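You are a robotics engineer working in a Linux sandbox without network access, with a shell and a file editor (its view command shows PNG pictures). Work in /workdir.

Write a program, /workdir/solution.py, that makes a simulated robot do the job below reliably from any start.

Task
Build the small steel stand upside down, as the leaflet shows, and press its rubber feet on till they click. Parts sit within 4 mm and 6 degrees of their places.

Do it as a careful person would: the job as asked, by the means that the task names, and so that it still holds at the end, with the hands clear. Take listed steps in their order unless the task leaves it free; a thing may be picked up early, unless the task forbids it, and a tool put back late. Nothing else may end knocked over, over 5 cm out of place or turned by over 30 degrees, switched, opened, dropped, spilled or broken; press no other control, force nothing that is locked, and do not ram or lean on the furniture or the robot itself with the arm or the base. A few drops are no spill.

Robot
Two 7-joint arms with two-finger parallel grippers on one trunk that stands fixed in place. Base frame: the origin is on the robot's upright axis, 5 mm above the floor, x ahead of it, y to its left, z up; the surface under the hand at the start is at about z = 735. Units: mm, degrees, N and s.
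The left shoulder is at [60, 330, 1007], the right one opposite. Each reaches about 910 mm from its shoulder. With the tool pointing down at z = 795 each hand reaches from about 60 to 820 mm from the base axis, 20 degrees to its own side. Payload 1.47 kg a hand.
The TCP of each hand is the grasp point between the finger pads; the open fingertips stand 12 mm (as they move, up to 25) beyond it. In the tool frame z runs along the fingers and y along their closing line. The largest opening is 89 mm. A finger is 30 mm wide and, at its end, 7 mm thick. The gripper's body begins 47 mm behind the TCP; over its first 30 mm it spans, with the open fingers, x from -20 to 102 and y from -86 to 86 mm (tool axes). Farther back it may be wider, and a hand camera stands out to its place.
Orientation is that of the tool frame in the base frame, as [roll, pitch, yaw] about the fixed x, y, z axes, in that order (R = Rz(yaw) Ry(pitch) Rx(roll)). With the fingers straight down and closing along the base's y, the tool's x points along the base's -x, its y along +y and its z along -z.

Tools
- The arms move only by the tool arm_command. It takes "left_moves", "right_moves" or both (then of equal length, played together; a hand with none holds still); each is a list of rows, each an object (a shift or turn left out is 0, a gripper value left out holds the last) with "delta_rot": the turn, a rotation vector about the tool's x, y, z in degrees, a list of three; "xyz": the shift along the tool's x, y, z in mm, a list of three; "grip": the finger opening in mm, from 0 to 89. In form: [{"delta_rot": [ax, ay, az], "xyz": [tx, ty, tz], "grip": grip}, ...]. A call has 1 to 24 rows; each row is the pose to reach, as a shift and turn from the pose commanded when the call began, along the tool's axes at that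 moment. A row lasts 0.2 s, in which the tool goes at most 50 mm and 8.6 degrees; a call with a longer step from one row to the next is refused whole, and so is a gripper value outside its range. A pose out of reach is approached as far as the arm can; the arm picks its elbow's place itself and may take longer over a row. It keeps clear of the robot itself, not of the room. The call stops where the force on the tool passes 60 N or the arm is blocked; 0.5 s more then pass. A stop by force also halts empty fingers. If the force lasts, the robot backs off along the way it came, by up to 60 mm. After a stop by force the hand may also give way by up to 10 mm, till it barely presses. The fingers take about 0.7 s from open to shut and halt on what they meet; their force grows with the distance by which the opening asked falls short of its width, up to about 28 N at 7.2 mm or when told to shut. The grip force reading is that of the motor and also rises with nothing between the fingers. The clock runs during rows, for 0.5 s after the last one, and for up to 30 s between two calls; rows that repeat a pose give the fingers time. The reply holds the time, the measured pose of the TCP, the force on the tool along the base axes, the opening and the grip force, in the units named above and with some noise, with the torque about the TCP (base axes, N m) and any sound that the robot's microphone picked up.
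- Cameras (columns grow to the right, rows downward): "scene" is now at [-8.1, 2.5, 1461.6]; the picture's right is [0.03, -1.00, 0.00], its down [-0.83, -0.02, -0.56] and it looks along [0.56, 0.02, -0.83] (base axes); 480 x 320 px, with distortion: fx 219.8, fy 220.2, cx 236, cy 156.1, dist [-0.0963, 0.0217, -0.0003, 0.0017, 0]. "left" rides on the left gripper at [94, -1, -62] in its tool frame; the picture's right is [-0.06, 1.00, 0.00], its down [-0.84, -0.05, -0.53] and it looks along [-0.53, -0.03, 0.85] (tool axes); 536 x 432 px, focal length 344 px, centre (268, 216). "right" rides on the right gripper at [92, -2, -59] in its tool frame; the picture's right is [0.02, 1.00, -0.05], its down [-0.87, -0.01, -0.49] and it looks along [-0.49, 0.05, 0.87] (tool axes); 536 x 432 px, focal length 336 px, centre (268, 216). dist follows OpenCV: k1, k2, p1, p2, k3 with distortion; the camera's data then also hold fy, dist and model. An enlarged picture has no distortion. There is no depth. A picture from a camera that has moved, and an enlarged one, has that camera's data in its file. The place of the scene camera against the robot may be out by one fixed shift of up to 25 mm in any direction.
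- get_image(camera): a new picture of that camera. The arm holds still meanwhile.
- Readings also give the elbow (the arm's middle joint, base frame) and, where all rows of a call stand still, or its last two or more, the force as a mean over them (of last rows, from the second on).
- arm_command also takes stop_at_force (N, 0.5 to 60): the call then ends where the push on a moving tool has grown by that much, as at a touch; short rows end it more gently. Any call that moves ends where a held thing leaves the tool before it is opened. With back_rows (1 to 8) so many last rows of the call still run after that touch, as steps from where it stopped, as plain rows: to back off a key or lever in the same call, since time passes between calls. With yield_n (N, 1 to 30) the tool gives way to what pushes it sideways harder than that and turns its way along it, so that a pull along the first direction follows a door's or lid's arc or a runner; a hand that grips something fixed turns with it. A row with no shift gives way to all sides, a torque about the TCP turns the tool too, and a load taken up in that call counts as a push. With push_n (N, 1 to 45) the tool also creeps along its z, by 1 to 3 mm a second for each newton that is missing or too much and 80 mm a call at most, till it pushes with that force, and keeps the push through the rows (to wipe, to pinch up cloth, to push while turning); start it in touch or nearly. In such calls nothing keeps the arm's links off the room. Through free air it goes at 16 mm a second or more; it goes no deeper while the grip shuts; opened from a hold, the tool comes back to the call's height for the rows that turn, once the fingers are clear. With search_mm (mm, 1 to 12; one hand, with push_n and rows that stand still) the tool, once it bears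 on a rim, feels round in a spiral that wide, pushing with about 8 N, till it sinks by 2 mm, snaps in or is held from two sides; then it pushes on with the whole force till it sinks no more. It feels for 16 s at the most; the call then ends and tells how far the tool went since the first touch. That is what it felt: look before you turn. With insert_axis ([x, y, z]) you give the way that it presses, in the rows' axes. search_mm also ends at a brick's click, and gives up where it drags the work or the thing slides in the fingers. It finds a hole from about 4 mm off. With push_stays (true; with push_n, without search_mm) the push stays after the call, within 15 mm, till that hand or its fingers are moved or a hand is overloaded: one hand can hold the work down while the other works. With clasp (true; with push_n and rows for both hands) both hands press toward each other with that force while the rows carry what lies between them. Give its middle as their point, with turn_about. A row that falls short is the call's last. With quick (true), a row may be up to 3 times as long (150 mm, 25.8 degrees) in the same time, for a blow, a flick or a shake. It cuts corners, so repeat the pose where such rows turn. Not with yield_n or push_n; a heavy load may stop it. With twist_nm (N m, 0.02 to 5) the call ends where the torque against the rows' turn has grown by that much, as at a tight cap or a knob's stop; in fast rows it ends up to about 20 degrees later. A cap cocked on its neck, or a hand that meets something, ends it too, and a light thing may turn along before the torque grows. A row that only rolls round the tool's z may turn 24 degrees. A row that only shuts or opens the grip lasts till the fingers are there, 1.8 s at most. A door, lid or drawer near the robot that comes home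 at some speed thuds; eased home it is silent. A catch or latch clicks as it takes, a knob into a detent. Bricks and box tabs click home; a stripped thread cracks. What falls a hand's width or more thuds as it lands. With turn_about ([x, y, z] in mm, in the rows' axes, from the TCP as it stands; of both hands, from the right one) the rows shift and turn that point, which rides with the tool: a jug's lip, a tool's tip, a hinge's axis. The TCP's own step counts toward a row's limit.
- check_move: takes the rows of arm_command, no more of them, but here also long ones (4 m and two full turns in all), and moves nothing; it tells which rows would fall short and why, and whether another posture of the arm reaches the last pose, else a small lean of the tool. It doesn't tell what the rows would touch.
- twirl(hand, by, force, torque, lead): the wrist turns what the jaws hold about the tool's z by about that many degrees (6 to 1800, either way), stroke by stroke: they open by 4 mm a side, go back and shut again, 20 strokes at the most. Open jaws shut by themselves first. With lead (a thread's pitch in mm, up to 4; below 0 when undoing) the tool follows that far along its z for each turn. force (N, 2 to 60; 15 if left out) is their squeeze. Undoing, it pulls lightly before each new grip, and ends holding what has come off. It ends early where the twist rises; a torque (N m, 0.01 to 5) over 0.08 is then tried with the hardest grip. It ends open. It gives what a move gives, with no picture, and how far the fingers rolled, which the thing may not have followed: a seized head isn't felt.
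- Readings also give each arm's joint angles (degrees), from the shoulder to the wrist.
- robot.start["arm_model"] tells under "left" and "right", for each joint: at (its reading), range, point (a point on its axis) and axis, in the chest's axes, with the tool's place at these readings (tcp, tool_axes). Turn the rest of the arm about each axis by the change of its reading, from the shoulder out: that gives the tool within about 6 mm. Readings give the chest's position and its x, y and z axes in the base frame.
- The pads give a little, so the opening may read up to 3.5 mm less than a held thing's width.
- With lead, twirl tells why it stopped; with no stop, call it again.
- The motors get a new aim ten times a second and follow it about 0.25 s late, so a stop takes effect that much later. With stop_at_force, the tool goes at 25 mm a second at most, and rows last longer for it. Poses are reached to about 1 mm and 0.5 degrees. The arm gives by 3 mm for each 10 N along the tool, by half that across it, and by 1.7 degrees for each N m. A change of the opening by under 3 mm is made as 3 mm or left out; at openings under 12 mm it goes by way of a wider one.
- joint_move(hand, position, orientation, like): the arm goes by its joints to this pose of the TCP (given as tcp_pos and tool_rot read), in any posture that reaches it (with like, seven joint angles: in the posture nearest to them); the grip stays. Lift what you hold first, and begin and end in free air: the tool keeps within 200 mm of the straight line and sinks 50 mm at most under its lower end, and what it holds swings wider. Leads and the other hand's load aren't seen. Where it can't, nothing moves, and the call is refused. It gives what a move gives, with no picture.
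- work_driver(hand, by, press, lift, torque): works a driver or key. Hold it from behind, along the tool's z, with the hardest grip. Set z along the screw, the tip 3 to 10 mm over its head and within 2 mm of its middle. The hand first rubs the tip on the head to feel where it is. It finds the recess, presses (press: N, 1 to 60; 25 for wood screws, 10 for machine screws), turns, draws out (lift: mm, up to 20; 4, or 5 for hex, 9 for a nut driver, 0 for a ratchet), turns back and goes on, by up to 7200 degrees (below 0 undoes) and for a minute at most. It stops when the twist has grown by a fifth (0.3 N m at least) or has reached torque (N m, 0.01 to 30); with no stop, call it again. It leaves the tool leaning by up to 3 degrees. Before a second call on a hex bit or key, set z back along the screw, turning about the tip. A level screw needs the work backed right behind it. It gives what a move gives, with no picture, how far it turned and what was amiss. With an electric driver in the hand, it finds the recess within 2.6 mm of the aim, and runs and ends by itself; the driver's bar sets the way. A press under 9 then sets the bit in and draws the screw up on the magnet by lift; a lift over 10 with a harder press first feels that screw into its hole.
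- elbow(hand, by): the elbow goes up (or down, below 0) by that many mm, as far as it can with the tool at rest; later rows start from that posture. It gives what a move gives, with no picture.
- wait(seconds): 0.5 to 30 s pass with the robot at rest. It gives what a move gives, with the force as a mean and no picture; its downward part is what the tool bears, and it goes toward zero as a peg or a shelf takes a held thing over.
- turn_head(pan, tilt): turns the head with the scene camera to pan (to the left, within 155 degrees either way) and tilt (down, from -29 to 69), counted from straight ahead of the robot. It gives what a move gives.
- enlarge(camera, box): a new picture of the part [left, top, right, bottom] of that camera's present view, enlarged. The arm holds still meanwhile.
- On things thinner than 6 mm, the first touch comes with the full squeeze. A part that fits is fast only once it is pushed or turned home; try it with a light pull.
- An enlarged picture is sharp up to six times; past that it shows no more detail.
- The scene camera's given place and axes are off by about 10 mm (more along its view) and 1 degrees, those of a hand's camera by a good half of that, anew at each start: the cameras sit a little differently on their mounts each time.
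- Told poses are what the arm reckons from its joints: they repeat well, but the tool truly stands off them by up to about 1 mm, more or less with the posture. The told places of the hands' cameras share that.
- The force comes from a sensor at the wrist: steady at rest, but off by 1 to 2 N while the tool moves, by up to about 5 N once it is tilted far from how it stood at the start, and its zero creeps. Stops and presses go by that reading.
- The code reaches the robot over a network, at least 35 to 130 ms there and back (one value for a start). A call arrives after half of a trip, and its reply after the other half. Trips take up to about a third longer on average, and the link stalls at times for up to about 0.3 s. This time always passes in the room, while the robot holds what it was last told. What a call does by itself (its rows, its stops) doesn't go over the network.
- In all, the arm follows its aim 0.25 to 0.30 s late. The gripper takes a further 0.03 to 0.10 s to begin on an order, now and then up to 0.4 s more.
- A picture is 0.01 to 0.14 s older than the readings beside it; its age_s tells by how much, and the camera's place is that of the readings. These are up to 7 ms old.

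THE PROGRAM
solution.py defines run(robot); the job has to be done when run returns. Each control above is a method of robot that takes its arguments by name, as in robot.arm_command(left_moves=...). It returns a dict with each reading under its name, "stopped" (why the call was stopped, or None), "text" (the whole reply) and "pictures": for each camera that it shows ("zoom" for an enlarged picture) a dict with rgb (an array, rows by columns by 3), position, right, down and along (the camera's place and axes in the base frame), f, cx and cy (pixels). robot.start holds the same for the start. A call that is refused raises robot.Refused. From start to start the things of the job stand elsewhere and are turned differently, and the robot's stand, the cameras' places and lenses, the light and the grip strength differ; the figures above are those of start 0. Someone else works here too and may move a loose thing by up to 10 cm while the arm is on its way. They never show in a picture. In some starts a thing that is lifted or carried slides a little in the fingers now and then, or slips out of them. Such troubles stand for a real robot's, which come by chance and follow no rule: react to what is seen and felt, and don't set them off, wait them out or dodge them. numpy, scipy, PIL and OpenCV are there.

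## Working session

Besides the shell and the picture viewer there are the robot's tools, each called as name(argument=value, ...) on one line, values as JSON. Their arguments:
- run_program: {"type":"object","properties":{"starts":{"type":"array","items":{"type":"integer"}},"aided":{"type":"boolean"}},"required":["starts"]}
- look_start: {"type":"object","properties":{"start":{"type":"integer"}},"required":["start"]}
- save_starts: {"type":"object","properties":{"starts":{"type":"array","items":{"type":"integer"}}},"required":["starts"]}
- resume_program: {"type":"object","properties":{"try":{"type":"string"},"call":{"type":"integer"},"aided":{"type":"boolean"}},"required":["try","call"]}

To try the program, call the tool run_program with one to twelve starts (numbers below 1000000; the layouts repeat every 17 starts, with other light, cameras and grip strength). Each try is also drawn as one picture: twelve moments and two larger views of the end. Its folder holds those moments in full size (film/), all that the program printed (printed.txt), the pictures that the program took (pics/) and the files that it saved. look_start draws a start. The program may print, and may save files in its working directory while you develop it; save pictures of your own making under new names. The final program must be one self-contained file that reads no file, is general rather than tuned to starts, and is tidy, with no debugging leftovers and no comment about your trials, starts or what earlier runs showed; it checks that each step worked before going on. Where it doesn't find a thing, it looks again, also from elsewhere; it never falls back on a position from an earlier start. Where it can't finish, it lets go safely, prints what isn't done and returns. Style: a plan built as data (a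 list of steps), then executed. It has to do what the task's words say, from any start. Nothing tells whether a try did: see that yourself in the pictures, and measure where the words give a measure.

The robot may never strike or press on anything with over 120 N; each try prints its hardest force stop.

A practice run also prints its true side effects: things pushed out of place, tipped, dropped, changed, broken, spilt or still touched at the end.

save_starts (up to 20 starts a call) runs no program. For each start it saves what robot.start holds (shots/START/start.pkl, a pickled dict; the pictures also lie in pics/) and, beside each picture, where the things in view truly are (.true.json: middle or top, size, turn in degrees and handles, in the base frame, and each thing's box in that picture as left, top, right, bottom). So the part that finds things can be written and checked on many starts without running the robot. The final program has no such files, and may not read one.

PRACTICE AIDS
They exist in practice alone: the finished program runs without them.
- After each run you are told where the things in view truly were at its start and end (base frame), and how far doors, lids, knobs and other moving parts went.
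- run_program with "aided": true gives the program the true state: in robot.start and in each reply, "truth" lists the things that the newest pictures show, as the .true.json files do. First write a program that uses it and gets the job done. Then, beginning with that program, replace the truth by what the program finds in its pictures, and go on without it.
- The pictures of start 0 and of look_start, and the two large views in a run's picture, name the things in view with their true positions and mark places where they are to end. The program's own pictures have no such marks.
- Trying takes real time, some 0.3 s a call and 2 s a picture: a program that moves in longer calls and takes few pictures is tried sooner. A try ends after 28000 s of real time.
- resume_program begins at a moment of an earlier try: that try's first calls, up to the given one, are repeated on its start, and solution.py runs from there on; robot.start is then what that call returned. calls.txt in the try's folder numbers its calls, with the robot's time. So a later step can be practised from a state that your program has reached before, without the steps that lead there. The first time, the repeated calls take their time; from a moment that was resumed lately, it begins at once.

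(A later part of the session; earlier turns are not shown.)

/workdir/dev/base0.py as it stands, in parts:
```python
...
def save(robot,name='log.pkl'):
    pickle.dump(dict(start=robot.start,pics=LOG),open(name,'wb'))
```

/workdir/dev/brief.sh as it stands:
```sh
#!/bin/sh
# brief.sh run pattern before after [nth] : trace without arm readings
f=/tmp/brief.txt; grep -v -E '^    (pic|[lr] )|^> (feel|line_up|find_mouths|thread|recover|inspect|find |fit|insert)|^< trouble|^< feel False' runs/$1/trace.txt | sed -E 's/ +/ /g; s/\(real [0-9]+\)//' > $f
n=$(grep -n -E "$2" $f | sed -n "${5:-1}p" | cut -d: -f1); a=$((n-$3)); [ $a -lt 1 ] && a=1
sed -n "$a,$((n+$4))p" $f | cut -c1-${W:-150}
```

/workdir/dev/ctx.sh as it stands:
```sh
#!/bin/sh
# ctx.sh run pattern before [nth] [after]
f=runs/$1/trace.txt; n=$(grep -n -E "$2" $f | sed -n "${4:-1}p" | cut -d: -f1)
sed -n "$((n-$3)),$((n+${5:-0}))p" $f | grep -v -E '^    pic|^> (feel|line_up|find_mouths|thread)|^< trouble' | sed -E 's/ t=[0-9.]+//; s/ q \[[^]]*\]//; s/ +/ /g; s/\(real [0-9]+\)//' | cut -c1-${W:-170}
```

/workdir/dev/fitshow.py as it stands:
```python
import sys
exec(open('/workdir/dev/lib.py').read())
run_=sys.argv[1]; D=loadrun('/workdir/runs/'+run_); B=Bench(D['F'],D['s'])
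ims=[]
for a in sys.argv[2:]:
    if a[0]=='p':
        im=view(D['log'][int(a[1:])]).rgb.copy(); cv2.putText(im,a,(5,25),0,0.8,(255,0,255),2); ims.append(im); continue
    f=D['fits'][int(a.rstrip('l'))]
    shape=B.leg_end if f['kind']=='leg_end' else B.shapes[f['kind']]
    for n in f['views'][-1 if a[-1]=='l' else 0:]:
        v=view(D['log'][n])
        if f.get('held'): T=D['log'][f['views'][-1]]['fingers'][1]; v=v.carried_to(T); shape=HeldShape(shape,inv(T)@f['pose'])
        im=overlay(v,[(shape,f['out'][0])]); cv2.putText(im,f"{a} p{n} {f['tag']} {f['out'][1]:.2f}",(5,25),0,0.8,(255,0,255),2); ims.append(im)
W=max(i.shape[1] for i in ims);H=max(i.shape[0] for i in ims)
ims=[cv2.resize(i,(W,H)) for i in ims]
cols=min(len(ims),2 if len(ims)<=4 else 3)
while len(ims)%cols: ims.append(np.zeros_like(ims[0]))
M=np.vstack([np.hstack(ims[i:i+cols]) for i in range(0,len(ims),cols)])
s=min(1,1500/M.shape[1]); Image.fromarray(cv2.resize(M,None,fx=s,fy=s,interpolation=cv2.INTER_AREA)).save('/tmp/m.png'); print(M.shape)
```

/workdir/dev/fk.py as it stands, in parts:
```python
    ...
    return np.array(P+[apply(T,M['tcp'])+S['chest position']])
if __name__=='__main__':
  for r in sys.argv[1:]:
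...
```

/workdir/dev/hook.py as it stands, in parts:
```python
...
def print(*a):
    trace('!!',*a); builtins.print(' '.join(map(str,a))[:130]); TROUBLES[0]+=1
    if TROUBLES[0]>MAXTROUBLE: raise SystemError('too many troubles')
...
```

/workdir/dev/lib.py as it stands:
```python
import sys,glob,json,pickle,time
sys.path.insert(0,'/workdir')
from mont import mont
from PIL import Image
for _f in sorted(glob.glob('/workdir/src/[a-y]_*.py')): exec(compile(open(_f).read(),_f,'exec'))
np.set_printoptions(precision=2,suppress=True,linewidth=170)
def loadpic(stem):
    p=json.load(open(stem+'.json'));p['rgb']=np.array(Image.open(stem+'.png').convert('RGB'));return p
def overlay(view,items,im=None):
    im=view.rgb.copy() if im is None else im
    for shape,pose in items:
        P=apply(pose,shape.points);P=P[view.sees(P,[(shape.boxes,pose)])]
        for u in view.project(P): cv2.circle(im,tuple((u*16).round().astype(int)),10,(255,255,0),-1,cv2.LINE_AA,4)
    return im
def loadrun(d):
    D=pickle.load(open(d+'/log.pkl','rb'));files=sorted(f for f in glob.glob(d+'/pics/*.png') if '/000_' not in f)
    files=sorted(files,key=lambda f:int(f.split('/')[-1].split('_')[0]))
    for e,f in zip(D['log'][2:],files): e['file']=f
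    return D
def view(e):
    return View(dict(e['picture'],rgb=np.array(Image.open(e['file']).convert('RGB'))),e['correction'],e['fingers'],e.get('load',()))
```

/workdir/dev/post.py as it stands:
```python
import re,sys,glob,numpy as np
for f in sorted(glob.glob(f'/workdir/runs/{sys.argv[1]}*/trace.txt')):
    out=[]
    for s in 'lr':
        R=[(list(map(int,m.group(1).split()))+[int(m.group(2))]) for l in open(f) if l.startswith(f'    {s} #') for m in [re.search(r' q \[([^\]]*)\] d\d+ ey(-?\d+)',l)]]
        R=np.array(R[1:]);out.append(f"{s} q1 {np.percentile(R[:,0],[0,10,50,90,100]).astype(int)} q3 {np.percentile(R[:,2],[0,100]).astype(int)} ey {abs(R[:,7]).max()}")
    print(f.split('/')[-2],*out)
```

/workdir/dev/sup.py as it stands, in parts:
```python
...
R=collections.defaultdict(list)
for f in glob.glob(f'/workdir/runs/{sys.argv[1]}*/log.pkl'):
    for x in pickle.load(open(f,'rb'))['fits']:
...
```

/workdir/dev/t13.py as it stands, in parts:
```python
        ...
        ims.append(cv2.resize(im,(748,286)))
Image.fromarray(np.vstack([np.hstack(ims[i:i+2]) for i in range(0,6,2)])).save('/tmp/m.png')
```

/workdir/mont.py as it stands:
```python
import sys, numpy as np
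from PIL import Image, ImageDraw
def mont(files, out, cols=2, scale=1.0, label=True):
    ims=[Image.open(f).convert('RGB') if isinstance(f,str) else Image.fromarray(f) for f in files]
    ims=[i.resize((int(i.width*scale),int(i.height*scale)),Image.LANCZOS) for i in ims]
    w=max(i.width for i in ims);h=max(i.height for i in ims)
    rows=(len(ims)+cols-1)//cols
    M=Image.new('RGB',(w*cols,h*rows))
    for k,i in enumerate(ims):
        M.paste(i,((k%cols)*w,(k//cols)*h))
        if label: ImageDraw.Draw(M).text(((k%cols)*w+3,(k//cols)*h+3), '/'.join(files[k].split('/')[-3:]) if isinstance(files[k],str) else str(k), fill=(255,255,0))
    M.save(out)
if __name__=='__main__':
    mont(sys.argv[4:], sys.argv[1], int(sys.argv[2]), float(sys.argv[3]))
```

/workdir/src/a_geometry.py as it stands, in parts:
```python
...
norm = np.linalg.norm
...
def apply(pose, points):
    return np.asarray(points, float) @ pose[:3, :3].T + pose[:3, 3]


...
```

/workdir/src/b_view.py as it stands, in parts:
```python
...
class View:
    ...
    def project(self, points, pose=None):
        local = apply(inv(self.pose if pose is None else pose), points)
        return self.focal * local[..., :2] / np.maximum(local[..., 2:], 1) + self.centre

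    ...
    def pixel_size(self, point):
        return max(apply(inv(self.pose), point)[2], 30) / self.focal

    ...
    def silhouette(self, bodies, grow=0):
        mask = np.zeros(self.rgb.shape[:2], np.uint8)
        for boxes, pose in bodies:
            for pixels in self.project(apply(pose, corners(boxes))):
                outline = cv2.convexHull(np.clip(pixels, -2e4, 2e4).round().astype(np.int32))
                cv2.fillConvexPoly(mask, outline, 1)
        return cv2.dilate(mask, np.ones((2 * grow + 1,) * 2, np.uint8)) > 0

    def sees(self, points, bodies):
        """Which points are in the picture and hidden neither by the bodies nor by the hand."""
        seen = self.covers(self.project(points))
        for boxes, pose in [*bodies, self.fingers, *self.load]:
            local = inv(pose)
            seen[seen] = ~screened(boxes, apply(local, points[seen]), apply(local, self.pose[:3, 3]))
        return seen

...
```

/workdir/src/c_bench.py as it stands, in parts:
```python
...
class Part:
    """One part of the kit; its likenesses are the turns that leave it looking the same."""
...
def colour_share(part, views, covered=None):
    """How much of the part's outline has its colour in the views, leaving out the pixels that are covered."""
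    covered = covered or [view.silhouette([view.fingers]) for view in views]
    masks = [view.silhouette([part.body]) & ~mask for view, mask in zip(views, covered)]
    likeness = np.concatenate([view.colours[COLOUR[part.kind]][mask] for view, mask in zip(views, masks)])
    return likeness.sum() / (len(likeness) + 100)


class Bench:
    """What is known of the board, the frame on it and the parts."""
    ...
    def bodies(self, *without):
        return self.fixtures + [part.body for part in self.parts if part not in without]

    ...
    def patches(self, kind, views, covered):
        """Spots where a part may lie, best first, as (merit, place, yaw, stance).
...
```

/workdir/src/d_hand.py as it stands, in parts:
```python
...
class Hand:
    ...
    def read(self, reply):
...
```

```bash
cd /workdir && sed -n 1,187p src/a_geometry.py | sed -n 75,187p; sed -n 230,262p src/b_view.py; grep -n "^> find (" runs/024_start68/trace.txt | head -24 | tr '\n' ' ' | sed -E 's/\(real [0-9]+\)//g'; echo;  grep -n "^> find (" runs/024_start70/trace.txt | head -24 | tr '\n' ' ' | sed -E 's/\(real [0-9]+\)//g'
```

```text
    righting = unit(np.cross(axis, UP)) * angle(axis, UP) * (angle(axis, UP) < most)
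    return shift(*pivot) @ turn(*righting) @ shift(*-pivot) @ pose


def tool_down(yaw, lean=0.0):
    """Fingers down with the camera toward yaw; a lean above 0 lifts the camera's side."""
    return turn(z=yaw) @ turn(y=-lean) @ turn(x=180)


def box(x0, x1, y0, y1, z0, z1):
    return [[min(x0, x1), min(y0, y1), z0], [max(x0, x1), max(y0, y1), z1]]


def block(half_x, half_y, z0, z1, x=0.0, y=0.0):
    return box(x - half_x, x + half_x, y - half_y, y + half_y, z0, z1)


def ring(outer, inner, z0, z1, x=0.0, y=0.0):
    """Four walls; outer and inner are half widths, as one number or as an x, y pair."""
    (ox, oy), (ix, iy) = np.broadcast_to(outer, 2), np.broadcast_to(inner, 2)
    return ([box(x + s * ix, x + s * ox, y - oy, y + oy, z0, z1) for s in SIGNS]
            + [box(x - ix, x + ix, y + s * iy, y + s * oy, z0, z1) for s in SIGNS])


def corners(boxes):
    ends = np.array(list(itertools.product((0, 1), repeat=3)))
    return np.where(ends, boxes[:, None, 1], boxes[:, None, 0])


def screened(boxes, points, eye):
    """Which points the boxes hide from the eye."""
    ray = (eye - points + 1e-9)[:, None]
    a, b = ((boxes[:, end] - points[:, None]) / ray for end in (0, 1))
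    enter = np.maximum(np.minimum(a, b).max(-1), 0)
    leave = np.minimum(np.maximum(a, b).min(-1), 1)
    return (leave > enter + 1e-4).any(1)


class Solids:
    """Boxes at their poses, for finding how much room there is between two such sets."""

    def __init__(self, bodies):
        self.middle = np.vstack([apply(pose, boxes.mean(1)) for boxes, pose in bodies])
        self.half = np.vstack([(boxes[:, 1] - boxes[:, 0]) / 2 for boxes, _ in bodies])
        self.axes = np.vstack([[pose[:3, :3].T] * len(boxes) for boxes, pose in bodies])

    def gaps(self, other, pose=np.eye(4), enough=25.0):
        """For each of these boxes, moved by pose: its least gap to the other set."""
        middle, axes = apply(pose, self.middle), self.axes @ pose[:3, :3].T
        apart = other.middle - middle[:, None]
        span = (abs(axes) * self.half[..., None]).sum(1)[:, None]
        span = span + (abs(other.axes) * other.half[..., None]).sum(1)
        i, j = np.nonzero((abs(apart) - span).max(-1) < enough)
        a, b = axes[i], other.axes[j]
        across = np.cross(a[:, :, None], b[:, None]).reshape(-1, 9, 3)
        lines = np.concatenate([a, b, unit(across + 1e-6)], 1).transpose(0, 2, 1)
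        gap = (abs(apart[i, j][:, None] @ lines) - self.half[i][:, None] @ abs(a @ lines)
               - other.half[j][:, None] @ abs(b @ lines))
        gaps = np.full(len(middle), enough)
        np.minimum.at(gaps, i, gap.max(-1)[:, 0])
        return gaps


class Shape:
    """A rigid body made of boxes, with points along its outer edges (those above a given height)."""

    SIGHT_LINES = unit(np.array([v for v in itertools.product((-3, -1.4, -0.4, 0.4, 1.4, 3), repeat=3)
                                 if max(map(abs, v)) == 3]))

    def __init__(self, boxes, spacing, above=-np.inf):
        self.boxes = np.array(boxes, float)
        self.hull = np.array([[self.boxes[:, 0].min(0), self.boxes[:, 1].max(0)]])
        self.middle = self.hull[0].mean(0)
        self.size = self.hull[0, 1] - self.hull[0, 0]
        self.radius = norm(self.size) / 2
        self.flip = shift(*self.middle) @ turn(x=180) @ shift(*-self.middle)
        points, ways = [], []
        for (low, high), axis in itertools.product(self.boxes, range(3)):
            way, u, v = np.roll(np.eye(3), -axis, 0)
            count = max(1, round((high - low)[axis] / spacing))
            line = np.outer((np.arange(count) + 0.5) / count, way)
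            for corner in (0, u, v, u + v):
                edge = low + (line + corner) * (high - low)
                filled = sum(self.holds(edge + 0.02 * (s * u + t * v)) for s in SIGNS for t in SIGNS)
                edge = edge[(filled == 1) & (edge[:, 2] > above)]
                points += list(edge)
                ways += [way] * len(edge)
        self.points, self.ways = np.array(points), np.array(ways)

    def sketch(self):
        """A few of the points that are often in view, their ways, and along which sight lines they show."""
        shown = np.array([~screened(self.boxes, self.points, self.middle + 1000 * line)
                          for line in self.SIGHT_LINES])
        often = np.flatnonzero(shown.mean(0) > 0.25)
        few = often[np.linspace(0, len(often) - 1, 72).astype(int)]
        return self.points[few], self.ways[few], shown[:, few]

    @staticmethod
    def support(hits, tries):
        """The share of points that found an edge, less the best direction, which any straight line may fit."""
        weaker = np.argsort(hits / (tries + 5))[:2]
        return hits[weaker].sum() / (tries[weaker].sum() + 8)

    def holds(self, points):
        within = (points[:, None] > self.boxes[:, 0]) & (points[:, None] < self.boxes[:, 1])
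        return within.all(-1).any(-1).astype(int)


# ---------------------------------------------------------------------------- the kit
# Sizes at scale 1; the kit's own scale is measured on the frame. A part's origin is the middle
# of its underside as it sits in the upside-down stand.



def scan(shape, turns, middles, views, covered, step):
    """Tries each turn at each of its places for the shape's middle; gives the best pose.

    covered holds a mask for each view of the pixels that show other things.
    """
    points, ways, showing = shape.sketch
    points, ways = (each @ turns[:, :3, :3].transpose(0, 2, 1) for each in (points - shape.middle, ways))
    centre = middles.mean((0, 1))
    total, count = np.zeros(middles.shape[:2]), np.full(middles.shape[:2], 10.0)
    for view, mask in zip(views, covered):
        toward_eye = (view.pose[:3, 3] - centre) @ turns[:, :3, :3]
        shown = showing[(toward_eye @ Shape.SIGHT_LINES.T).argmax(1)]
        along = view.project(centre + points + ways) - view.project(centre + points)
        direction = np.rint(heading(along.T).T / 180 * View.DIRECTIONS).astype(int) % View.DIRECTIONS
        local = (apply(inv(view.pose), middles).astype(np.float32)[:, :, None]
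                 + (points @ view.pose[:3, :3]).astype(np.float32)[:, None])
        zoom = view.focal / np.maximum(local[..., 2], 1)
        column, row = (np.clip((local[..., k] * zoom + float(view.centre[k] + 0.5)).astype(np.int32),
                               0, view.size[k] - 1) for k in (0, 1))
        counted = shown[:, None] & np.pad(~mask[1:-1, 1:-1], 1)[row, column]
        ridges = view.ridges(int(np.ceil(0.55 * step / view.pixel_size(centre))))
        total += (ridges[direction[:, None], row, column] * counted).sum(-1)
        count += counted.sum(-1)
    best = np.unravel_index((total / count).argmax(), total.shape)
    return shift(*middles[best]) @ turns[best[0]] @ shift(*-shape.middle)


def spot_frame(view, level):
    """Finds the frame as a blue rectangle; gives its rough pose and scale, or None."""
    cell = 3.0
    steps = cell * np.arange(-130, 131)
103:> find ('leg', 6)  105:> find ('long rail', 7)  107:> find ('short rail', 8)  109:> find ('foot', 9)  111:> find ('sleeve', 10)  113:> find ('leg', 11)  182:> find ('leg', 12)  196:> find ('leg', 13)  381:> find ('leg', 28)  383:> find ('leg', 29)  422:> find ('leg', 30)  424:> find ('foot', 31)  505:> find ('leg', 38)  507:> find ('leg', 39)  544:> find ('leg', 40)  546:> find ('leg', 41)  614:> find ('leg', 42)  616:> find ('leg', 43)  636:> find ('leg', 44)  638:> find ('leg', 45)  677:> find ('leg', 46)  679:> find ('leg', 47)  751:> find ('leg', 48)  753:> find ('leg', 49)  
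100:> find ('leg', 6)  102:> find ('long rail', 7)  104:> find ('short rail', 8)  106:> find ('foot', 9)  108:> find ('sleeve', 10)  209:> find ('leg', 17)  211:> find ('leg', 18)  261:> find ('leg', 21)  263:> find ('leg', 22)  300:> find ('leg', 23)  302:> find ('leg', 24)  366:> find ('leg', 25)  368:> find ('leg', 26)  448:> find ('leg', 33)  450:> find ('leg', 34)  493:> find ('leg', 35)  495:> find ('leg', 36)  554:> find ('leg', 37)  556:> find ('leg', 38)  632:> find ('leg', 45)  634:> find ('leg', 46)  675:> find ('leg', 47)  677:> find ('leg', 48)  736:> find ('leg', 49)  
```

```bash
cd /workdir && cat > dev/findshow.py <<'E'
import sys
exec(open('/workdir/dev/lib.py').read())
def setup(run_,n):
    D=loadrun('/workdir/runs/'+run_); B=Bench(D['F'],D['s']); f=D['fits'][n]
    for k,p,s in f['parts']:
        q=Part(k,B.shapes[k],p);q.seat=s;B.parts.append(q)
    return B,f['find'],[view(D['log'][i]) for i in f['views']]
def crops(views,point,items,r=110,n=4):
    ims=[]
    for v in sorted(views,key=lambda v:norm(v.project(point)-v.centre))[:n]:
        u=v.project(point);R=r/v.pixel_size(point);s=190/R
        M=np.array([[s,0,190-s*u[0]],[0,s,190-s*u[1]]]);im=cv2.warpAffine(v.rgb,M,(380,380),flags=cv2.INTER_CUBIC)
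        for shape,pose in items:
            P=apply(pose,shape.points);P=P[v.sees(P,[(shape.boxes,pose)])]
            for w in v.project(P)@M[:,:2].T+M[:,2]: cv2.circle(im,tuple((w*16).round().astype(int)),10,(255,255,0),-1,cv2.LINE_AA,4)
        ims.append(im)
    while len(ims)<n: ims.append(np.zeros_like(ims[0]))
    return np.hstack(ims)
if __name__=='__main__':
    rows=[]
    for a in sys.argv[1:]:
        run_,n,x,y,z=a.split(','); point=np.array([x,y,z],float)
        B,kind,views=setup(run_,int(n))
        covered=[v.silhouette([*B.bodies(),v.fingers],2) for v in views]; best=(-1,None)
        for i,(merit,*spot) in enumerate(B.patches(kind,views,covered)[:8]):
            d=norm((spot[0]-point)[:2]); s=f"{i} merit {merit:.2f} at {spot[0].round()} yaw {spot[1]:.0f} up {spot[2][2,2]:.0f} d {d:.0f}"
            if d<40:
                for m in B.match,B.match_propped:
                    t=time.time();pose,sup=m(kind,views,covered,*spot);p=Part(kind,B.shapes[kind],pose)
                    s+=f" | sup {sup:.2f} col {colour_share(p,views,covered):.2f} err {norm(p.middle-point):.0f} {time.time()-t:.1f}s"; best=max(best,(sup,pose),key=first)
            print(s)
        rows.append(crops(views,point,[(B.shapes[kind],best[1])] if best[1] is not None else [],max(B.shapes[kind].radius*1.3,50)))
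    Image.fromarray(np.vstack(rows)).save('/tmp/m.png')
E
python3 dev/findshow.py 024_start68,28,401,252,759 024_start68,38,401,252,759 024_start70,21,603,121,773
```

```text
0 merit 0.45 at [398. 252. 747.] yaw -30 up 0 d 3 | sup 0.44 col 0.88 err 3 0.2s | sup 0.31 col 0.85 err 11 1.2s
1 merit 0.42 at [440. 175. 747.] yaw -54 up 1 d 86
2 merit 0.37 at [447. 224. 747.] yaw -30 up 0 d 54
3 merit 0.32 at [447. 218. 747.] yaw -54 up 1 d 57
4 merit 0.30 at [635. 187. 747.] yaw -24 up 1 d 243
5 merit 0.29 at [629. 153. 747.] yaw -84 up 1 d 249
6 merit 0.27 at [627. 117. 747.] yaw -84 up 1 d 264
0 merit 0.70 at [398. 252. 747.] yaw -30 up 0 d 3 | sup 0.32 col 0.87 err 3 0.2s | sup 0.34 col 0.88 err 3 1.2s
1 merit 0.38 at [632. 187. 747.] yaw -24 up 1 d 240
2 merit 0.33 at [451. 212. 747.] yaw -84 up 1 d 64
3 merit 0.27 at [622. 161. 747.] yaw -24 up 1 d 239
4 merit 0.26 at [440. 259. 747.] yaw -24 up 1 d 39 | sup 0.03 col 0.20 err 74 0.1s | sup 0.24 col 0.42 err 68 1.0s
0 merit 0.39 at [605. 151. 755.] yaw -33 up 1 d 30 | sup 0.08 col 0.19 err 66 0.2s | sup 0.25 col 0.65 err 52 1.0s
1 merit 0.39 at [601. 119. 755.] yaw 33 up 0 d 3 | sup 0.41 col 0.87 err 3 0.1s | sup 0.42 col 0.88 err 3 1.1s
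2 merit 0.31 at [657. 155. 755.] yaw 33 up 0 d 63
3 merit 0.28 at [735. 163. 755.] yaw -93 up 1 d 139
4 merit 0.25 at [757. 129. 755.] yaw 72 up 0 d 155
```

View /tmp/m.png

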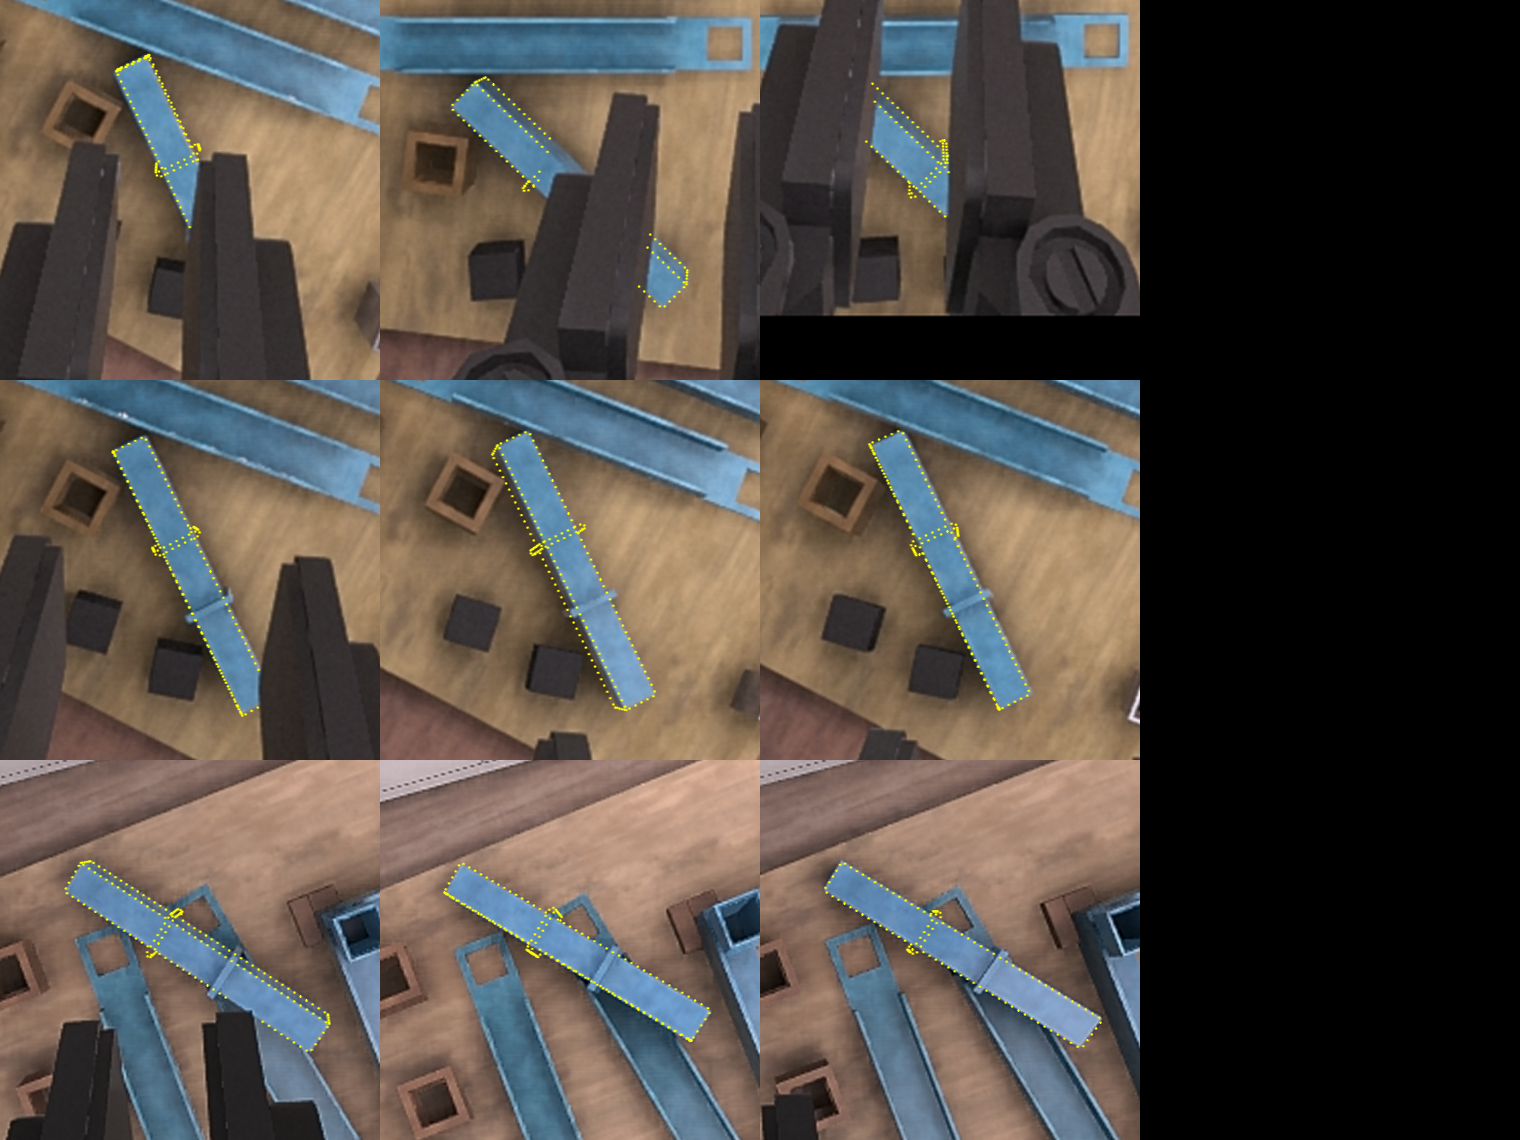

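```bash
cd /workdir && f=runs/024_start68/trace.txt; for n in $(grep -n "^    l.*blocked" $f | cut -d: -f1 | head -2); do sed -n "$((n-9)),$((n))p" $f | grep -v pic | sed -E 's/ t=[0-9.]+//; s/ +/ /g' | cut -c1-170; echo; done; python3 dev/post.py 024
```

```text
 l #781 [ 247.7 247.9 1055.2] tilt [ 19.3 -23.2] yaw 40.0 q [ 4 -76 29 153 3 83 57] d285 ey326 F [ 0.2 0.9 -0.8] o 33.1 
 l #782 [ 247.2 247. 1056.5] tilt [ 19.4 -22.9] yaw 40.0 q [ 4 -76 29 153 3 84 57] d287 ey325 F [ 0.5 0.8 -1. ] o 33.1 
 l #784 [ 248.5 295.7 1056.5] tilt [ 9.4 -23. ] yaw 19.8 q [ 12 -81 10 158 -5 83 35] d255 ey378 F [-0.1 0.2 -0.8] o 33.1 
 l #785 [ 249.1 343.6 1056.4] tilt [ -0.1 -22.8] yaw -0.0 q [ 17 -86 -8 158 -14 85 13] d259 ey420 F [-0.6 -0.2 -0.1] o 33.1 
 l #786 [ 249.1 392.5 1055.9] tilt [-10. -22.8] yaw -20.1 q [ 21 -90 -26 155 -22 89 -9] d263 ey458 F [-1. -0.2 0.6] o 33.1 
 l #787 [ 249.3 440.5 1057. ] tilt [-18.9 -22.9] yaw -40.0 q [ 28 -96 -38 148 -29 95 -30] d301 ey496 F [-1.7 -0.8 0.6] o 33.1 
 l #788 [ 250. 440. 1057.] tilt [-19.1 -23.3] yaw -40.0 q [ 28 -96 -38 148 -29 94 -30] d300 ey496 F [-1.8 -0.8 0.7] o 33.1 
 l #790 [ 328.1 450.3 1053.5] tilt [-19.3 -22.6] yaw -39.5 q [ 35 -81 -46 143 -32 81 -30] d323 ey523 F [-1.6 -0.5 0.8] o 33.1 ['the left forearm leant on something, up to

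< find leg False 
> find ('leg', 87) (real 1537)
< find leg True 
 r #1287 [ 401.2 -420. 1060. ] tilt [-17.5 -9.9] yaw -40.2 q [-10 -35 4 138 -15 66 38] d353 ey-304 F [-0.3 0.4 0.6] o 33.1 
 r #1288 [ 409.9 -460. 1097. ] tilt [-0. -0.1] yaw -0.0 q [ -2 -21 -15 116 -5 84 -15] d449 ey-342 F [0.1 1. 0.3] o 33.1 
 l #1289 [ 346.5 450.6 1080.6] tilt [-7.4 -9.4] yaw -15.8 q [ 33 -56 -39 131 -25 86 -11] d376 ey478 F [-0.3 -0.6 0.3] o 33.1 
 l #1290 [ 280.8 444.6 1064.7] tilt [-15.5 -18.5] yaw -32.1 q [ 27 -80 -38 144 -26 89 -26] d321 ey488 F [-1.6 -0.5 0.9] o 33.1 
 l #1291 [ 249.7 440.7 1056.5] tilt [-19.5 -22.8] yaw -40.0 q [ 24 -93 -39 148 -27 92 -33] d302 ey481 F [-1.5 -1. 0.7] o 33.1 
 l #1293 [ 360.9 452.4 1054.7] tilt [-19.5 -22.4] yaw -39.7 q [ 39 -76 -49 140 -33 77 -30] d338 ey536 F [-1.7 -0.8 0.9] o 33.1 ['the left forearm leant on something, up t

024_start68 l q1 [-16   4  29  55  84] q3 [-55  31] ey 554 r q1 [-42 -16   8  39  63] q3 [-79  70] ey 468
024_start70 l q1 [-81  -5  22  46  91] q3 [-73  67] ey 532 r q1 [-62 -38 -12  21  48] q3 [-47  65] ey 451
024_start72 l q1 [-36  -8  20  44  56] q3 [-62  61] ey 494 r q1 [-40 -22   5  28  48] q3 [-48  60] ey 423
024_start73 l q1 [ 1 19 42 54 91] q3 [-54  15] ey 456 r q1 [-25 -10   8  34  63] q3 [-53  29] ey 516
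```

```bash
cd /workdir && W=150 dev/brief.sh 024_start72 "INJECTED" 0 120 1 | grep -v -E '< find_mouths|line_up|thread|find_mouths frame' | head -90
```

```text
INJECTED leg [ 479.21 -168.03 1045.63]
!! fit leg 1: test drop
> forget leg [ 479.31 -168.03 1045.63] 
< find leg False [ 689. -320. 828.]t0 [620. 304. 828.]t0 [541. 295. 829.]t0
< find leg True [ 689. -320. 828.]t0 [620. 304. 828.]t0 [541. 295. 829.]t0 [ 495. -108. 771.]t101
 FIT 15 inspect leg sup 0.69 d [ 0.35 0.21 -0.24] [-0.19 -1.1 0.19] pics [40, 41, 42]
< inspect [ 495.26 -107.42 770.56] [ 494. -190.2 787.2] z[ 0.01 0.98 -0.2 ] yaw -84.7
> pick leg cost 4.0 right w20 lean 90 [-19. 0. 147.] open 40/34 
 FIT 16 pick leg sup 0.65 d [ 0.1 0.25 -0.2 ] [-0. -0. -0.] pics [43]
> set_down [ 523.5 -364.4 744.1] z[0. 0. 1.] yaw -83.7 
INJECTED leg [ 449.58 -186.33 1037.3 ]
!! fit leg 1: test drop
> forget leg [ 449.58 -186.33 1037.3 ] 
< find leg False [ 689. -320. 828.]t0 [620. 304. 828.]t0 [541. 295. 829.]t0
< find leg True [ 689. -320. 828.]t0 [620. 304. 828.]t0 [541. 295. 829.]t0
< find leg False [ 689. -320. 828.]t0 [620. 304. 828.]t0 [541. 295. 829.]t0
< find leg True [ 689. -320. 828.]t0 [620. 304. 828.]t0 [541. 295. 829.]t0
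< find leg False [ 689. -320. 828.]t0 [620. 304. 828.]t0 [541. 295. 829.]t0
< find leg True [ 689. -320. 828.]t0 [620. 304. 828.]t0 [541. 295. 829.]t0
 FIT 23 inspect leg sup 0.86 d [ 0.66 -0.43 0.39] [ 0.12 -0.13 0.33] pics [81, 82, 83]
< inspect [541.9 294.92 829.06] [541.9 294.9 744.6] z[-0. -0. 1.] yaw 7.9
> pick leg cost 0.0 left w20 lean 0 [ 0. 0. 160.] open 40/34 
 FIT 24 pick leg sup 0.84 d [ 0.56 0.2 -0.35] [-0.01 -0. 0.08] pics [84]
 FIT 25 insert leg sup 0.79 d [ 0. -0.17 0.54] [ 0.11 0.14 -0.04] pics [86, 87]
 FIT 28 insert leg sup 0.78 d [ 0.08 0. -0.11] [-0.24 -0.02 0.37] pics [89]
< insert leg 2 off [ 0.08 0. -0.11] tilt 0.2
< find leg False [ 689. -320. 828.]t0 [620. 304. 828.]t0
< find leg True [ 689. -320. 828.]t0 [620. 304. 828.]t0
< find leg False [ 689. -320. 828.]t0 [620. 304. 828.]t0
< find leg True [ 689. -320. 828.]t0 [620. 304. 828.]t0
< find leg False [ 689. -320. 828.]t0 [620. 304. 828.]t0
< find leg True [ 689. -320. 828.]t0 [620. 304. 828.]t0
 FIT 35 inspect leg sup 0.77 d [ 0.04 -0.03 0.8 ] [-0. 0.03 0.28] pics [127, 128, 129]
< inspect [ 688.83 -319.74 829.01] [ 688.8 -319.7 744.5] z[-0. 0. 1.] yaw 6.2
> pick leg cost 0.1 right w20 lean 0 [ 0. 0. 160.] open 40/34 
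 FIT 36 pick leg sup 0.81 d [ 0.04 0.05 -0.23] [0. 0. 0.11] pics [130]
 FIT 37 insert leg sup 0.81 d [-0.31 -0.2 0.65] [-0.01 -0.22 -0.28] pics [132, 133]
 FIT 40 insert leg sup 0.79 d [ 0.08 0.53 -0.24] [ 0.03 -0.02 0.08] pics [135]
< insert leg 3 off [ 0.08 0.53 -0.24] tilt 0.0
< find leg False [620. 304. 828.]t0
< find leg True [620. 304. 828.]t0
< find leg False [620. 304. 828.]t0
< find leg True [620. 304. 828.]t0
< find leg False [620. 304. 828.]t0
< find leg True [620. 304. 828.]t0
 FIT 47 inspect leg sup 0.88 d [ 0.51 -1.1 0.63] [-0.12 -0.2 0.72] pics [173, 174, 175]
< inspect [620.85 303.12 829.06] [620.8 303.1 744.6] z[0. 0. 1.] yaw 2.1
> pick leg cost 0.0 left w20 lean 0 [ 0. 0. 160.] open 40/34 
 FIT 48 pick leg sup 0.85 d [ 0.52 0.71 -0.59] [-0. 0. 0.01] pics [176]
 FIT 49 insert leg sup 0.76 d [ 0.62 -0.2 0.28] [ 0.01 -0.1 -0.08] pics [178, 179]
 FIT 52 insert leg sup 0.75 d [ 1.03 -0.35 -0.19] [0.07 0.12 0.31] pics [181]
< insert leg 0 off [ 1.03 -0.35 -0.19] tilt 0.1
< find leg False 
< find leg True 
< find leg False 
< find leg True [ 466. -230. 762.]t87
 FIT 57 inspect leg sup 0.73 d [ 0.24 0.54 -0.64] [ 0.51 -0.35 -0.02] pics [198, 199, 200]
< inspect [ 466.04 -229.87 761.01] [ 386.5 -201.8 756.7] z[ 0.94 -0.33 0.05] yaw -101.4
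> pick leg cost 3.4 right w20 lean 60 [-17. 0. 153.] open 40/34 
 FIT 58 pick leg sup 0.81 d [ 0.24 0.1 -0.06] [-0.01 -0. -0.02] pics [201]
> set_down [ 543.4 -362.2 744.1] z[0. 0. 1.] yaw -83.7 
 FIT 59 set_down leg sup 0.92 d [0.07 0.16 0.35] [ 0.09 0.06 -0.06] pics [202, 203]
< feel True [-0.35 -0.07 4.95] [-0.16 -0.01 0.11]
 FIT 60 inspect leg sup 0.85 d [0.02 0.23 0.18] [-0.02 -0.02 0.15] pics [205, 206, 207]
< inspect [ 543.1 -362.25 828.72] [ 543.1 -362.3 744.2] z[-0. 0. 1.] yaw -83.4
> pick leg cost 0.0 right w20 lean 0 [ 0. 0. 160.] open 40/34 
 FIT 61 pick leg sup 0.80 d [-0.16 -0.12 0.04] [-0.01 -0. -0.04] pics [208]
 FIT 62 insert leg sup 0.81 d [-0.14 0.06 0.38] [ 0.37 0.13 -0.03] pics [210, 211]
 FIT 65 insert leg sup 0.81 d [ 0.41 0.49 -0.09] [ 0.01 0.03 -0.02] pics [213]
< insert leg 1 off [ 0.41 0.49 -0.09] tilt 0.0
 FIT 66 inspect long rail sup 0.80 d [ 0.25 -0.16 0.03] [-0.09 0.01 0.01] pics [215, 216, 217]
< inspect [506.13 235.91 750.82] [506.1 235.9 744. ] z[-0. 0. 1.] yaw 10.0
> pick long rail cost 1.0 left w32 lean 0 [ 7. 0. 27.] open 52/46 
 FIT 67 pick long rail sup 0.63 d [ 0.66 0.85 -0.27] [-0. 0. 0.04] pics [222]
 FIT 68 find_mouths leg_end sup 0.93 d [ 0.06 -0.27 0.31] [0.07 0.27 0.17] pics [218, 219, 220, 221]
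 FIT 69 find_mouths leg_end sup 0.93 d [-0.01 0.44 0.23] [-0.29 0.33 -0.19] pics [218, 219, 220, 221]
 FIT 70 insert long rail sup 0.94 d [ 0.15 -0.06 0.82] [ 0.11 0.18 -0.14] pics [223, 224]
 FIT 71 find_mouths leg_end sup 0.91 d [ 0.03 0.14 -0.04] [ 0.02 0.04 -0.01] pics [218, 219, 220, 221, 223, 224]
 FIT 72 find_mouths leg_end sup 0.93 d [0. 0. 0.01] [-0.06 0.05 0. ] pics [218, 219, 220, 221, 223, 224]
 FIT 74 insert long rail sup 0.52 d [ 0.45 0.85 -0.52] [ 0.18 -0.59 -0.01] pics [226]
< insert long rail 1 off [ 0.45 0.85 -0.52] tilt 0.6
 FIT 75 inspect long rail sup 0.82 d [ 0.44 -0.17 0.04] [ 0.2 -0.02 -0.02] pics [228, 229, 230]
< inspect [522.08 155.8 750.86] [522.1 155.8 744. ] z[-0. 0. 1.] yaw -4.8
> pick long rail cost 1.1 left w32 lean 0 [ 7. 0. 27.] open 52/46 
 FIT 76 pick long rail sup 0.26 d [-0.48 8.77 -0.4 ] [-0. -0. -2.06] pics [235]
> forget long rail [522.08 155.8 750.86] 
!! fit long rail 2: the long rail was no longer there
< find long rail False [433. 184. 752.]t0
 FIT 78 inspect long rail sup 0.83 d [ 0.11 0.6 -0.58] [-0.04 -0. 0.01] pics [240, 241, 242]
< inspect [433.3 184.91 751.01] [433.3 184.9 744.2] z[ 0. -0. 1.] yaw -4.8
```

```bash
cd /workdir && W=150 dev/brief.sh 024_start72 "INJECTED long" 0 60 1 | grep -v -E '< find_mouths|line_up|thread|find_mouths frame' | head -36; grep -h "leant" runs/024_start68/trace.txt | sed -E 's/ t=[0-9.]+//; s/ +/ /g' | cut -c1-230 | head -12; grep -l leant runs/02*/trace.txt
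```

```text
INJECTED long rail [539.15 50.97 967.93]
!! fit long rail 2: test drop
> forget long rail [539.15 50.97 967.83] 
< find long rail False 
< find long rail True [547. 51. 769.]t8
 FIT 82 inspect long rail sup 0.76 d [ 0.29 -0.05 -0.38] [-0.09 0.07 -0.05] pics [252, 253, 254]
< inspect [547.21 50.55 768.28] [547.1 51.5 761.5] z[ 0.01 -0.14 0.99] yaw 74.4
> pick long rail cost 0.9 left w32 lean 0 [27. 0. 27.] open 52/46 
 FIT 83 pick long rail sup 0.67 d [ 0.49 -0. -0.51] [-0. -0. 0.03] pics [255]
INJECTED long rail [572.44 21.51 988.88]
!! fit long rail 2: test drop
> forget long rail [572.44 21.51 988.88] 
< find long rail False [572. 22. 770.]t7
 FIT 85 inspect long rail sup 0.79 d [ 0.07 0.08 -0.2 ] [ 0.26 -0.22 0.04] pics [260, 261, 262]
< inspect [572.41 21.98 770.17] [573.3 22.1 763.4] z[-0.13 -0.01 0.99] yaw -1.1
> pick long rail cost 1.4 right w32 lean 0 [-13. 0. 27.] open 52/46 
 FIT 86 pick long rail sup 0.67 d [ 0.77 0.3 -0.45] [ 0. -0.01 -0.15] pics [263]
 FIT 87 find_mouths leg_end sup 0.00 d [-0. 0. -0.] [-0. 0. 0.] pics [264, 265, 266, 267]
!! fit long rail 2: the end of a leg is not to be seen
> set_down [ 525.7 -384.3 744.1] z[0. 0. 1.] yaw 6.3 
 FIT 88 set_down long rail sup 0.38 d [1.4 0.18 3.98] [-0.05 6.07 0.05] pics [268, 269]
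< feel True [ 0.04 -0.3 4.23] [-0.03 0.3 0. ]
 FIT 89 inspect long rail sup 0.83 d [-0.08 -0.14 0.56] [ 0.02 -0.04 0.15] pics [271, 272, 273]
< inspect [ 525.56 -384.76 750.65] [ 525.6 -384.8 743.8] z[-0. -0. 1.] yaw 6.5
> pick long rail cost 1.1 right w32 lean 0 [27. 0. 27.] open 52/46 
 FIT 90 pick long rail sup 0.29 d [-0.43 -0.11 -0.07] [-0. -0. -0.03] pics [278]
 FIT 91 find_mouths leg_end sup 0.09 d [-1.61 1.93 0.03] [ 0.65 -1.12 -0.16] pics [274, 275, 276, 277]
!! fit long rail 2: the end of a leg is not to be seen
> set_down [ 525.7 -384.3 744.1] z[0. 0. 1.] yaw 6.3 
 FIT 92 set_down long rail sup 0.89 d [-0.21 0.19 0.51] [-0.03 -0.14 0.02] pics [279, 280]
< feel True [ 0.65 -0.32 3.94] [0.04 0.25 0.18]
 FIT 93 inspect long rail sup 0.83 d [0.83 0.18 0.59] [ 0.04 -0.02 0.06] pics [282, 283, 284]
< inspect [ 527.11 -384.52 750.57] [ 527.1 -384.5 743.7] z[-0. -0. 1.] yaw 6.5
> pick long rail cost 1.1 right w32 lean 10 [25. 0. 29.] open 52/46 
 FIT 94 pick long rail sup 0.20 d [ 0.01 0.03 -0.02] [ 0. -0. -0.02] pics [289]
> forget long rail [ 527.11 -384.52 750.57] 
 l #790 [ 328.1 450.3 1053.5] tilt [-19.3 -22.6] yaw -39.5 q [ 35 -81 -46 143 -32 81 -30] d323 ey523 F [-1.6 -0.5 0.8] o 33.1 ['the left forearm leant on something, up to 82 N', 'stopped in row 4 (left hand): the arm was blocked (
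 l #1293 [ 360.9 452.4 1054.7] tilt [-19.5 -22.4] yaw -39.7 q [ 39 -76 -49 140 -33 77 -30] d338 ey536 F [-1.7 -0.8 0.9] o 33.1 ['the left forearm leant on something, up to 28 N', 'stopped in row 4 (left hand): the arm was blocked;
 l #1294 [ 361. 452.3 1054.9] tilt [-19.5 -22.4] yaw -39.8 q [ 39 -76 -49 140 -33 77 -30] d338 ey536 F [-1.4 -0.9 0.8] o 33.1 ['the left forearm leant on something, up to 9 N']
 l #1295 [ 361.4 452.6 1054.7] tilt [-19.6 -22.3] yaw -39.9 q [ 9 -50 -37 142 -2 66 -60] d339 ey392 F [-1.3 -1. 0.6] o 33.1 ['the left forearm leant on something, up to 6 N']
 l #1346 [ 385.2 455.8 1055.2] tilt [-19.1 -22.3] yaw -39.7 q [ 42 -71 -51 138 -33 74 -31] d351 ey538 F [-1.8 -0.8 0.9] o 33.1 ['the left forearm leant on something, up to 53 N', 'stopped in row 4 (left hand): the arm was blocked;
 l #1347 [ 385.1 455.3 1054.7] tilt [-19.2 -22.4] yaw -39.8 q [ 42 -71 -51 138 -33 74 -31] d350 ey538 F [-1.5 -0.6 0.9] o 33.1 ['the left forearm leant on something, up to 9 N']
 l #1348 [ 384.7 455.7 1054.9] tilt [-19.2 -22.4] yaw -40.0 q [ 28 -57 -48 139 -18 66 -45] d351 ey472 F [-2. -0.7 1. ] o 33.1 ['the left forearm leant on something, up to 6 N']
 l #1571 [ 316.4 447.2 1055.3] tilt [-19.3 -22.6] yaw -39.9 q [ 37 -86 -45 144 -34 85 -28] d319 ey533 F [-2. -1.1 0.9] o 33.1 ['the left forearm leant on something, up to 22 N', 'stopped in row 4 (left hand): the arm was blocked; 
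 l #1572 [ 316.5 447.2 1055.4] tilt [-19.2 -22.7] yaw -40.0 q [ 37 -86 -45 144 -34 85 -28] d319 ey533 F [-2. -0.8 1. ] o 33.1 ['the left forearm leant on something, up to 15 N']
 l #1573 [ 316.5 447.2 1055.3] tilt [-19.3 -22.6] yaw -39.9 q [ 8 -62 -37 146 -8 72 -55] d319 ey394 F [-2. -1.1 1. ] o 33.1 ['the left forearm leant on something, up to 10 N']
runs/024_start68/trace.txt
```

```bash
cd /workdir && W=150 dev/brief.sh 024_start73 "does not sit" 14 46 1 | grep -v -E '< find_mouths|line_up|find_mouths leg'; W=150 dev/brief.sh 024_start73 "INJECTED foot" 0 10 1 | grep -v -E '< find_mouths|line_up|thread|find_mouths frame' | head -36
```

```text
 FIT 64 thread long rail sup 0.87 d [ 0.05 -0.01 0.13] [0.09 0.11 0.13] pics [134]
< thread long rail True
 FIT 65 insert long rail sup 0.66 d [-0.26 -0.94 -0.94] [-0.08 -0.32 -0.14] pics [135]
< insert long rail 1 off [-0.26 -0.94 -0.94] tilt 0.3
 FIT 66 inspect short rail sup 0.88 d [-0.29 0.24 0.24] [-0.15 0.28 0.06] pics [137, 138, 139]
< inspect [ 556.79 -295.25 754.54] [ 556.8 -295.2 747.7] z[ 0. -0. 1.] yaw -24.2
> pick short rail cost 0.6 right w32 lean 0 [-10. 0. 27.] open 52/46 
 FIT 67 pick short rail sup 0.73 d [-0.17 0.08 -0.29] [ 0. 0. -0.01] pics [144]
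INJECTED short rail [ 546.01 -214.07 970.99]
 FIT 68 insert short rail sup 0.25 d [ 2.11 1.86 -1.01] [-1.71 -0.32 2.05] pics [145]
 FIT 69 insert short rail sup 0.27 d [ 0.54 -1.48 2.3 ] [ 0.06 -1.2 -0.41] pics [145, 146]
 FIT 70 insert short rail sup 0.17 d [ 0.82 -1.73 1.25] [-0.03 -0.47 -0.49] pics [145, 146, 147, 148]
> forget short rail [ 545.38 -214.3 867.79] 
!! fit short rail 1: the short rail does not sit in its seat
> forget sleeve [ 410.4 -322.56 769.02] 
< find short rail False [ 703. -178. 754.]t1 [ 376. -304. 763.]t6
< find sleeve False [ 713. -411. 768.]t0 [717. 270. 768.]t1 [772. 251. 767.]t0 [ 410. -335. 770.]t0
 FIT 73 inspect short rail sup 0.47 d [ 0.77 -0.48 2.68] [5.98 0.56 0. ] pics [153, 154, 155]
< inspect [ 376.82 -304.43 765.28] [ 376.8 -304.4 758.4] z[-0. -0. 1.] yaw 12.9
> pick short rail cost 2.0 right w32 lean 0 [-30. 0. 27.] open 52/46 
 FIT 74 pick short rail sup 0.52 d [-0.14 1.32 -0.3 ] [-0. -0.01 0.41] pics [160]
!! fit short rail 1: the short rail slipped out of the fingers
> forget short rail [ 376.88 -303.2 914.24] 
< find short rail False [ 703. -178. 754.]t1 [ 372. -304. 758.]t5
 FIT 76 inspect short rail sup 0.42 d [ 0.44 0.04 -1.17] [1.19 1.96 0.07] pics [165, 166, 167]
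< inspect [ 372.47 -304.43 756.35] [ 371.6 -304.3 749.5] z[ 0.12 -0.01 0.99] yaw 15.9
> pick short rail cost 1.5 right w32 lean 0 [-30. 0. 27.] open 52/46 
 FIT 77 pick short rail sup 0.39 d [1.87 2.71 0.06] [ 0. -0. 1.38] pics [172]
INJECTED short rail [ 546.43 -214.47 970.92]
 FIT 78 insert short rail sup 0.30 d [ 1.8 0.79 -1.85] [-0.75 0.19 1.18] pics [173]
 FIT 79 insert short rail sup 0.29 d [ 0.57 -1.48 1.81] [-0.05 -1.26 -0.44] pics [173, 174]
 FIT 80 insert short rail sup 0.22 d [ 1.32 -0.18 -0.8 ] [-1.88 -0.86 0.75] pics [173, 174, 175, 176]
> forget short rail [ 545.38 -214.3 867.79] 
!! fit short rail 1: the short rail does not sit in its seat
< find short rail False [ 703. -178. 754.]t1 [ 505. -315. 755.]t0
 FIT 82 inspect short rail sup 0.84 d [-0.34 -0.25 -0.57] [-0.57 -0.04 0.01] pics [181, 182, 183]
< inspect [ 504.84 -315.39 754.26] [ 504.8 -315.4 747.4] z[0. 0. 1.] yaw -7.1
> pick short rail cost 0.1 right w32 lean 0 [10. 0. 27.] open 52/46 
 FIT 83 pick short rail sup 0.76 d [0.41 0.21 0.04] [-0. 0. 0.03] pics [188]
 FIT 86 insert short rail sup 0.85 d [-0.89 0.02 0.02] [-0.02 -0.66 0.2 ] pics [189, 190]
 FIT 89 thread short rail sup 0.83 d [ 0.28 0.01 -0.11] [ 0.05 -0.12 0.01] pics [191]
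< thread short rail True
 FIT 90 insert short rail sup 0.63 d [ 0.04 0.77 -0.33] [-0.43 0.1 0.42] pics [192]
< insert short rail 1 off [ 0.04 0.77 -0.33] tilt 0.4
 FIT 91 inspect short rail sup 0.87 d [0.68 0.44 0.51] [-0.57 0.31 0.01] pics [194, 195, 196]
< inspect [ 703.81 -177.89 754.38] [ 703.8 -177.9 747.5] z[0. 0. 1.] yaw 80.8
> pick short rail cost 2.8 right w2 lean 0 [ 10. -15. 29.] open 22/16 
 FIT 92 pick short rail sup 0.78 d [0.2 0.12 0.1 ] [ 0. -0. 0.01] pics [201]
 FIT 95 insert short rail sup 0.81 d [ 0.25 -0.09 0.81] [-0. -0.43 -0.01] pics [202, 203]
INJECTED foot [ 515.38 -378.1 974.69]
!! fit foot 4: test drop
> forget foot [ 515.38 -378.1 974.69] 
< find foot False [ 543. -443. 761.]t90
 FIT 169 inspect foot sup 0.46 d [-0.15 -0.15 0.36] [0.07 0.19 0.12] pics [304, 305, 306]
 FIT 170 inspect foot sup 0.72 d [0.02 0.04 0.12] [-0.17 -0.09 -0.03] pics [304, 305, 306]
< inspect [ 542.47 -443.52 761.03] [ 548.6 -451.3 761. ] z[-0.62 0.79 -0. ] yaw -72.7
> free 
!! fit foot 4: there is no way to grasp the foot
 FIT 171 inspect foot sup 0.76 d [-0.1 -0.04 0.25] [-0.32 -0.11 -0.03] pics [308, 309, 310]
< inspect [ 542.37 -443.56 761.28] [ 548.5 -451.4 761.3] z[-0.62 0.79 -0. ] yaw -71.6
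```

```bash
cd /workdir && python3 dev/fitshow.py 024_start72 p251 82l p256 p259 85l 94; W=170 dev/ctx.sh 024_start72 'INJECTED long' 10 2 1
```

```text
(864, 1608, 3)
 l #805 [541. 21.8 784.5] tilt [7.5 0.7] yaw -105.3 d517 ey248 F [-0.6 -0.4 0.8] o 52.0 
< feel False [ 0.25 -0.02 0.22] [-0.29 -0.06 0.02]
 l #806 [540.9 21.9 784.6] tilt [7.5 0.7] yaw -105.3 d517 ey248 F [-0.2 -0.7 0.8] o 31.5 
 l #807 [541.6 22.4 819.1] tilt [7.7 0.7] yaw -105.3 d521 ey253 F [-0.6 -0.4 -1.5] o 31.5 
< feel False [ 0.7 0.5 -0.5] [ 0.19 -0.05 0. ]
> insert long rail 0 
 l #808 [ 541.7 22.5 1001. ] tilt [7.7 0.7] yaw -105.4 d572 ey261 F [-0.6 -0.3 -1.5] o 31.5 
 l #809 [ 599.4 25. 1009.3] tilt [3.3 0.5] yaw 9.9 d607 ey234 F [-0.6 -0.4 0.6] o 43.2 ['heard: thud']
 l #810 [ 599.3 25. 1009.3] tilt [3.3 0.6] yaw 9.9 d607 ey234 F [-0.6 -0.4 0.5] o 0.0 
INJECTED long rail [572.44 21.51 988.88]
 l #811 [ 599.3 25. 1009.3] tilt [3.3 0.6] yaw 9.9 d607 ey234 F [-0.6 -0.3 0.5] o 0.0 
```

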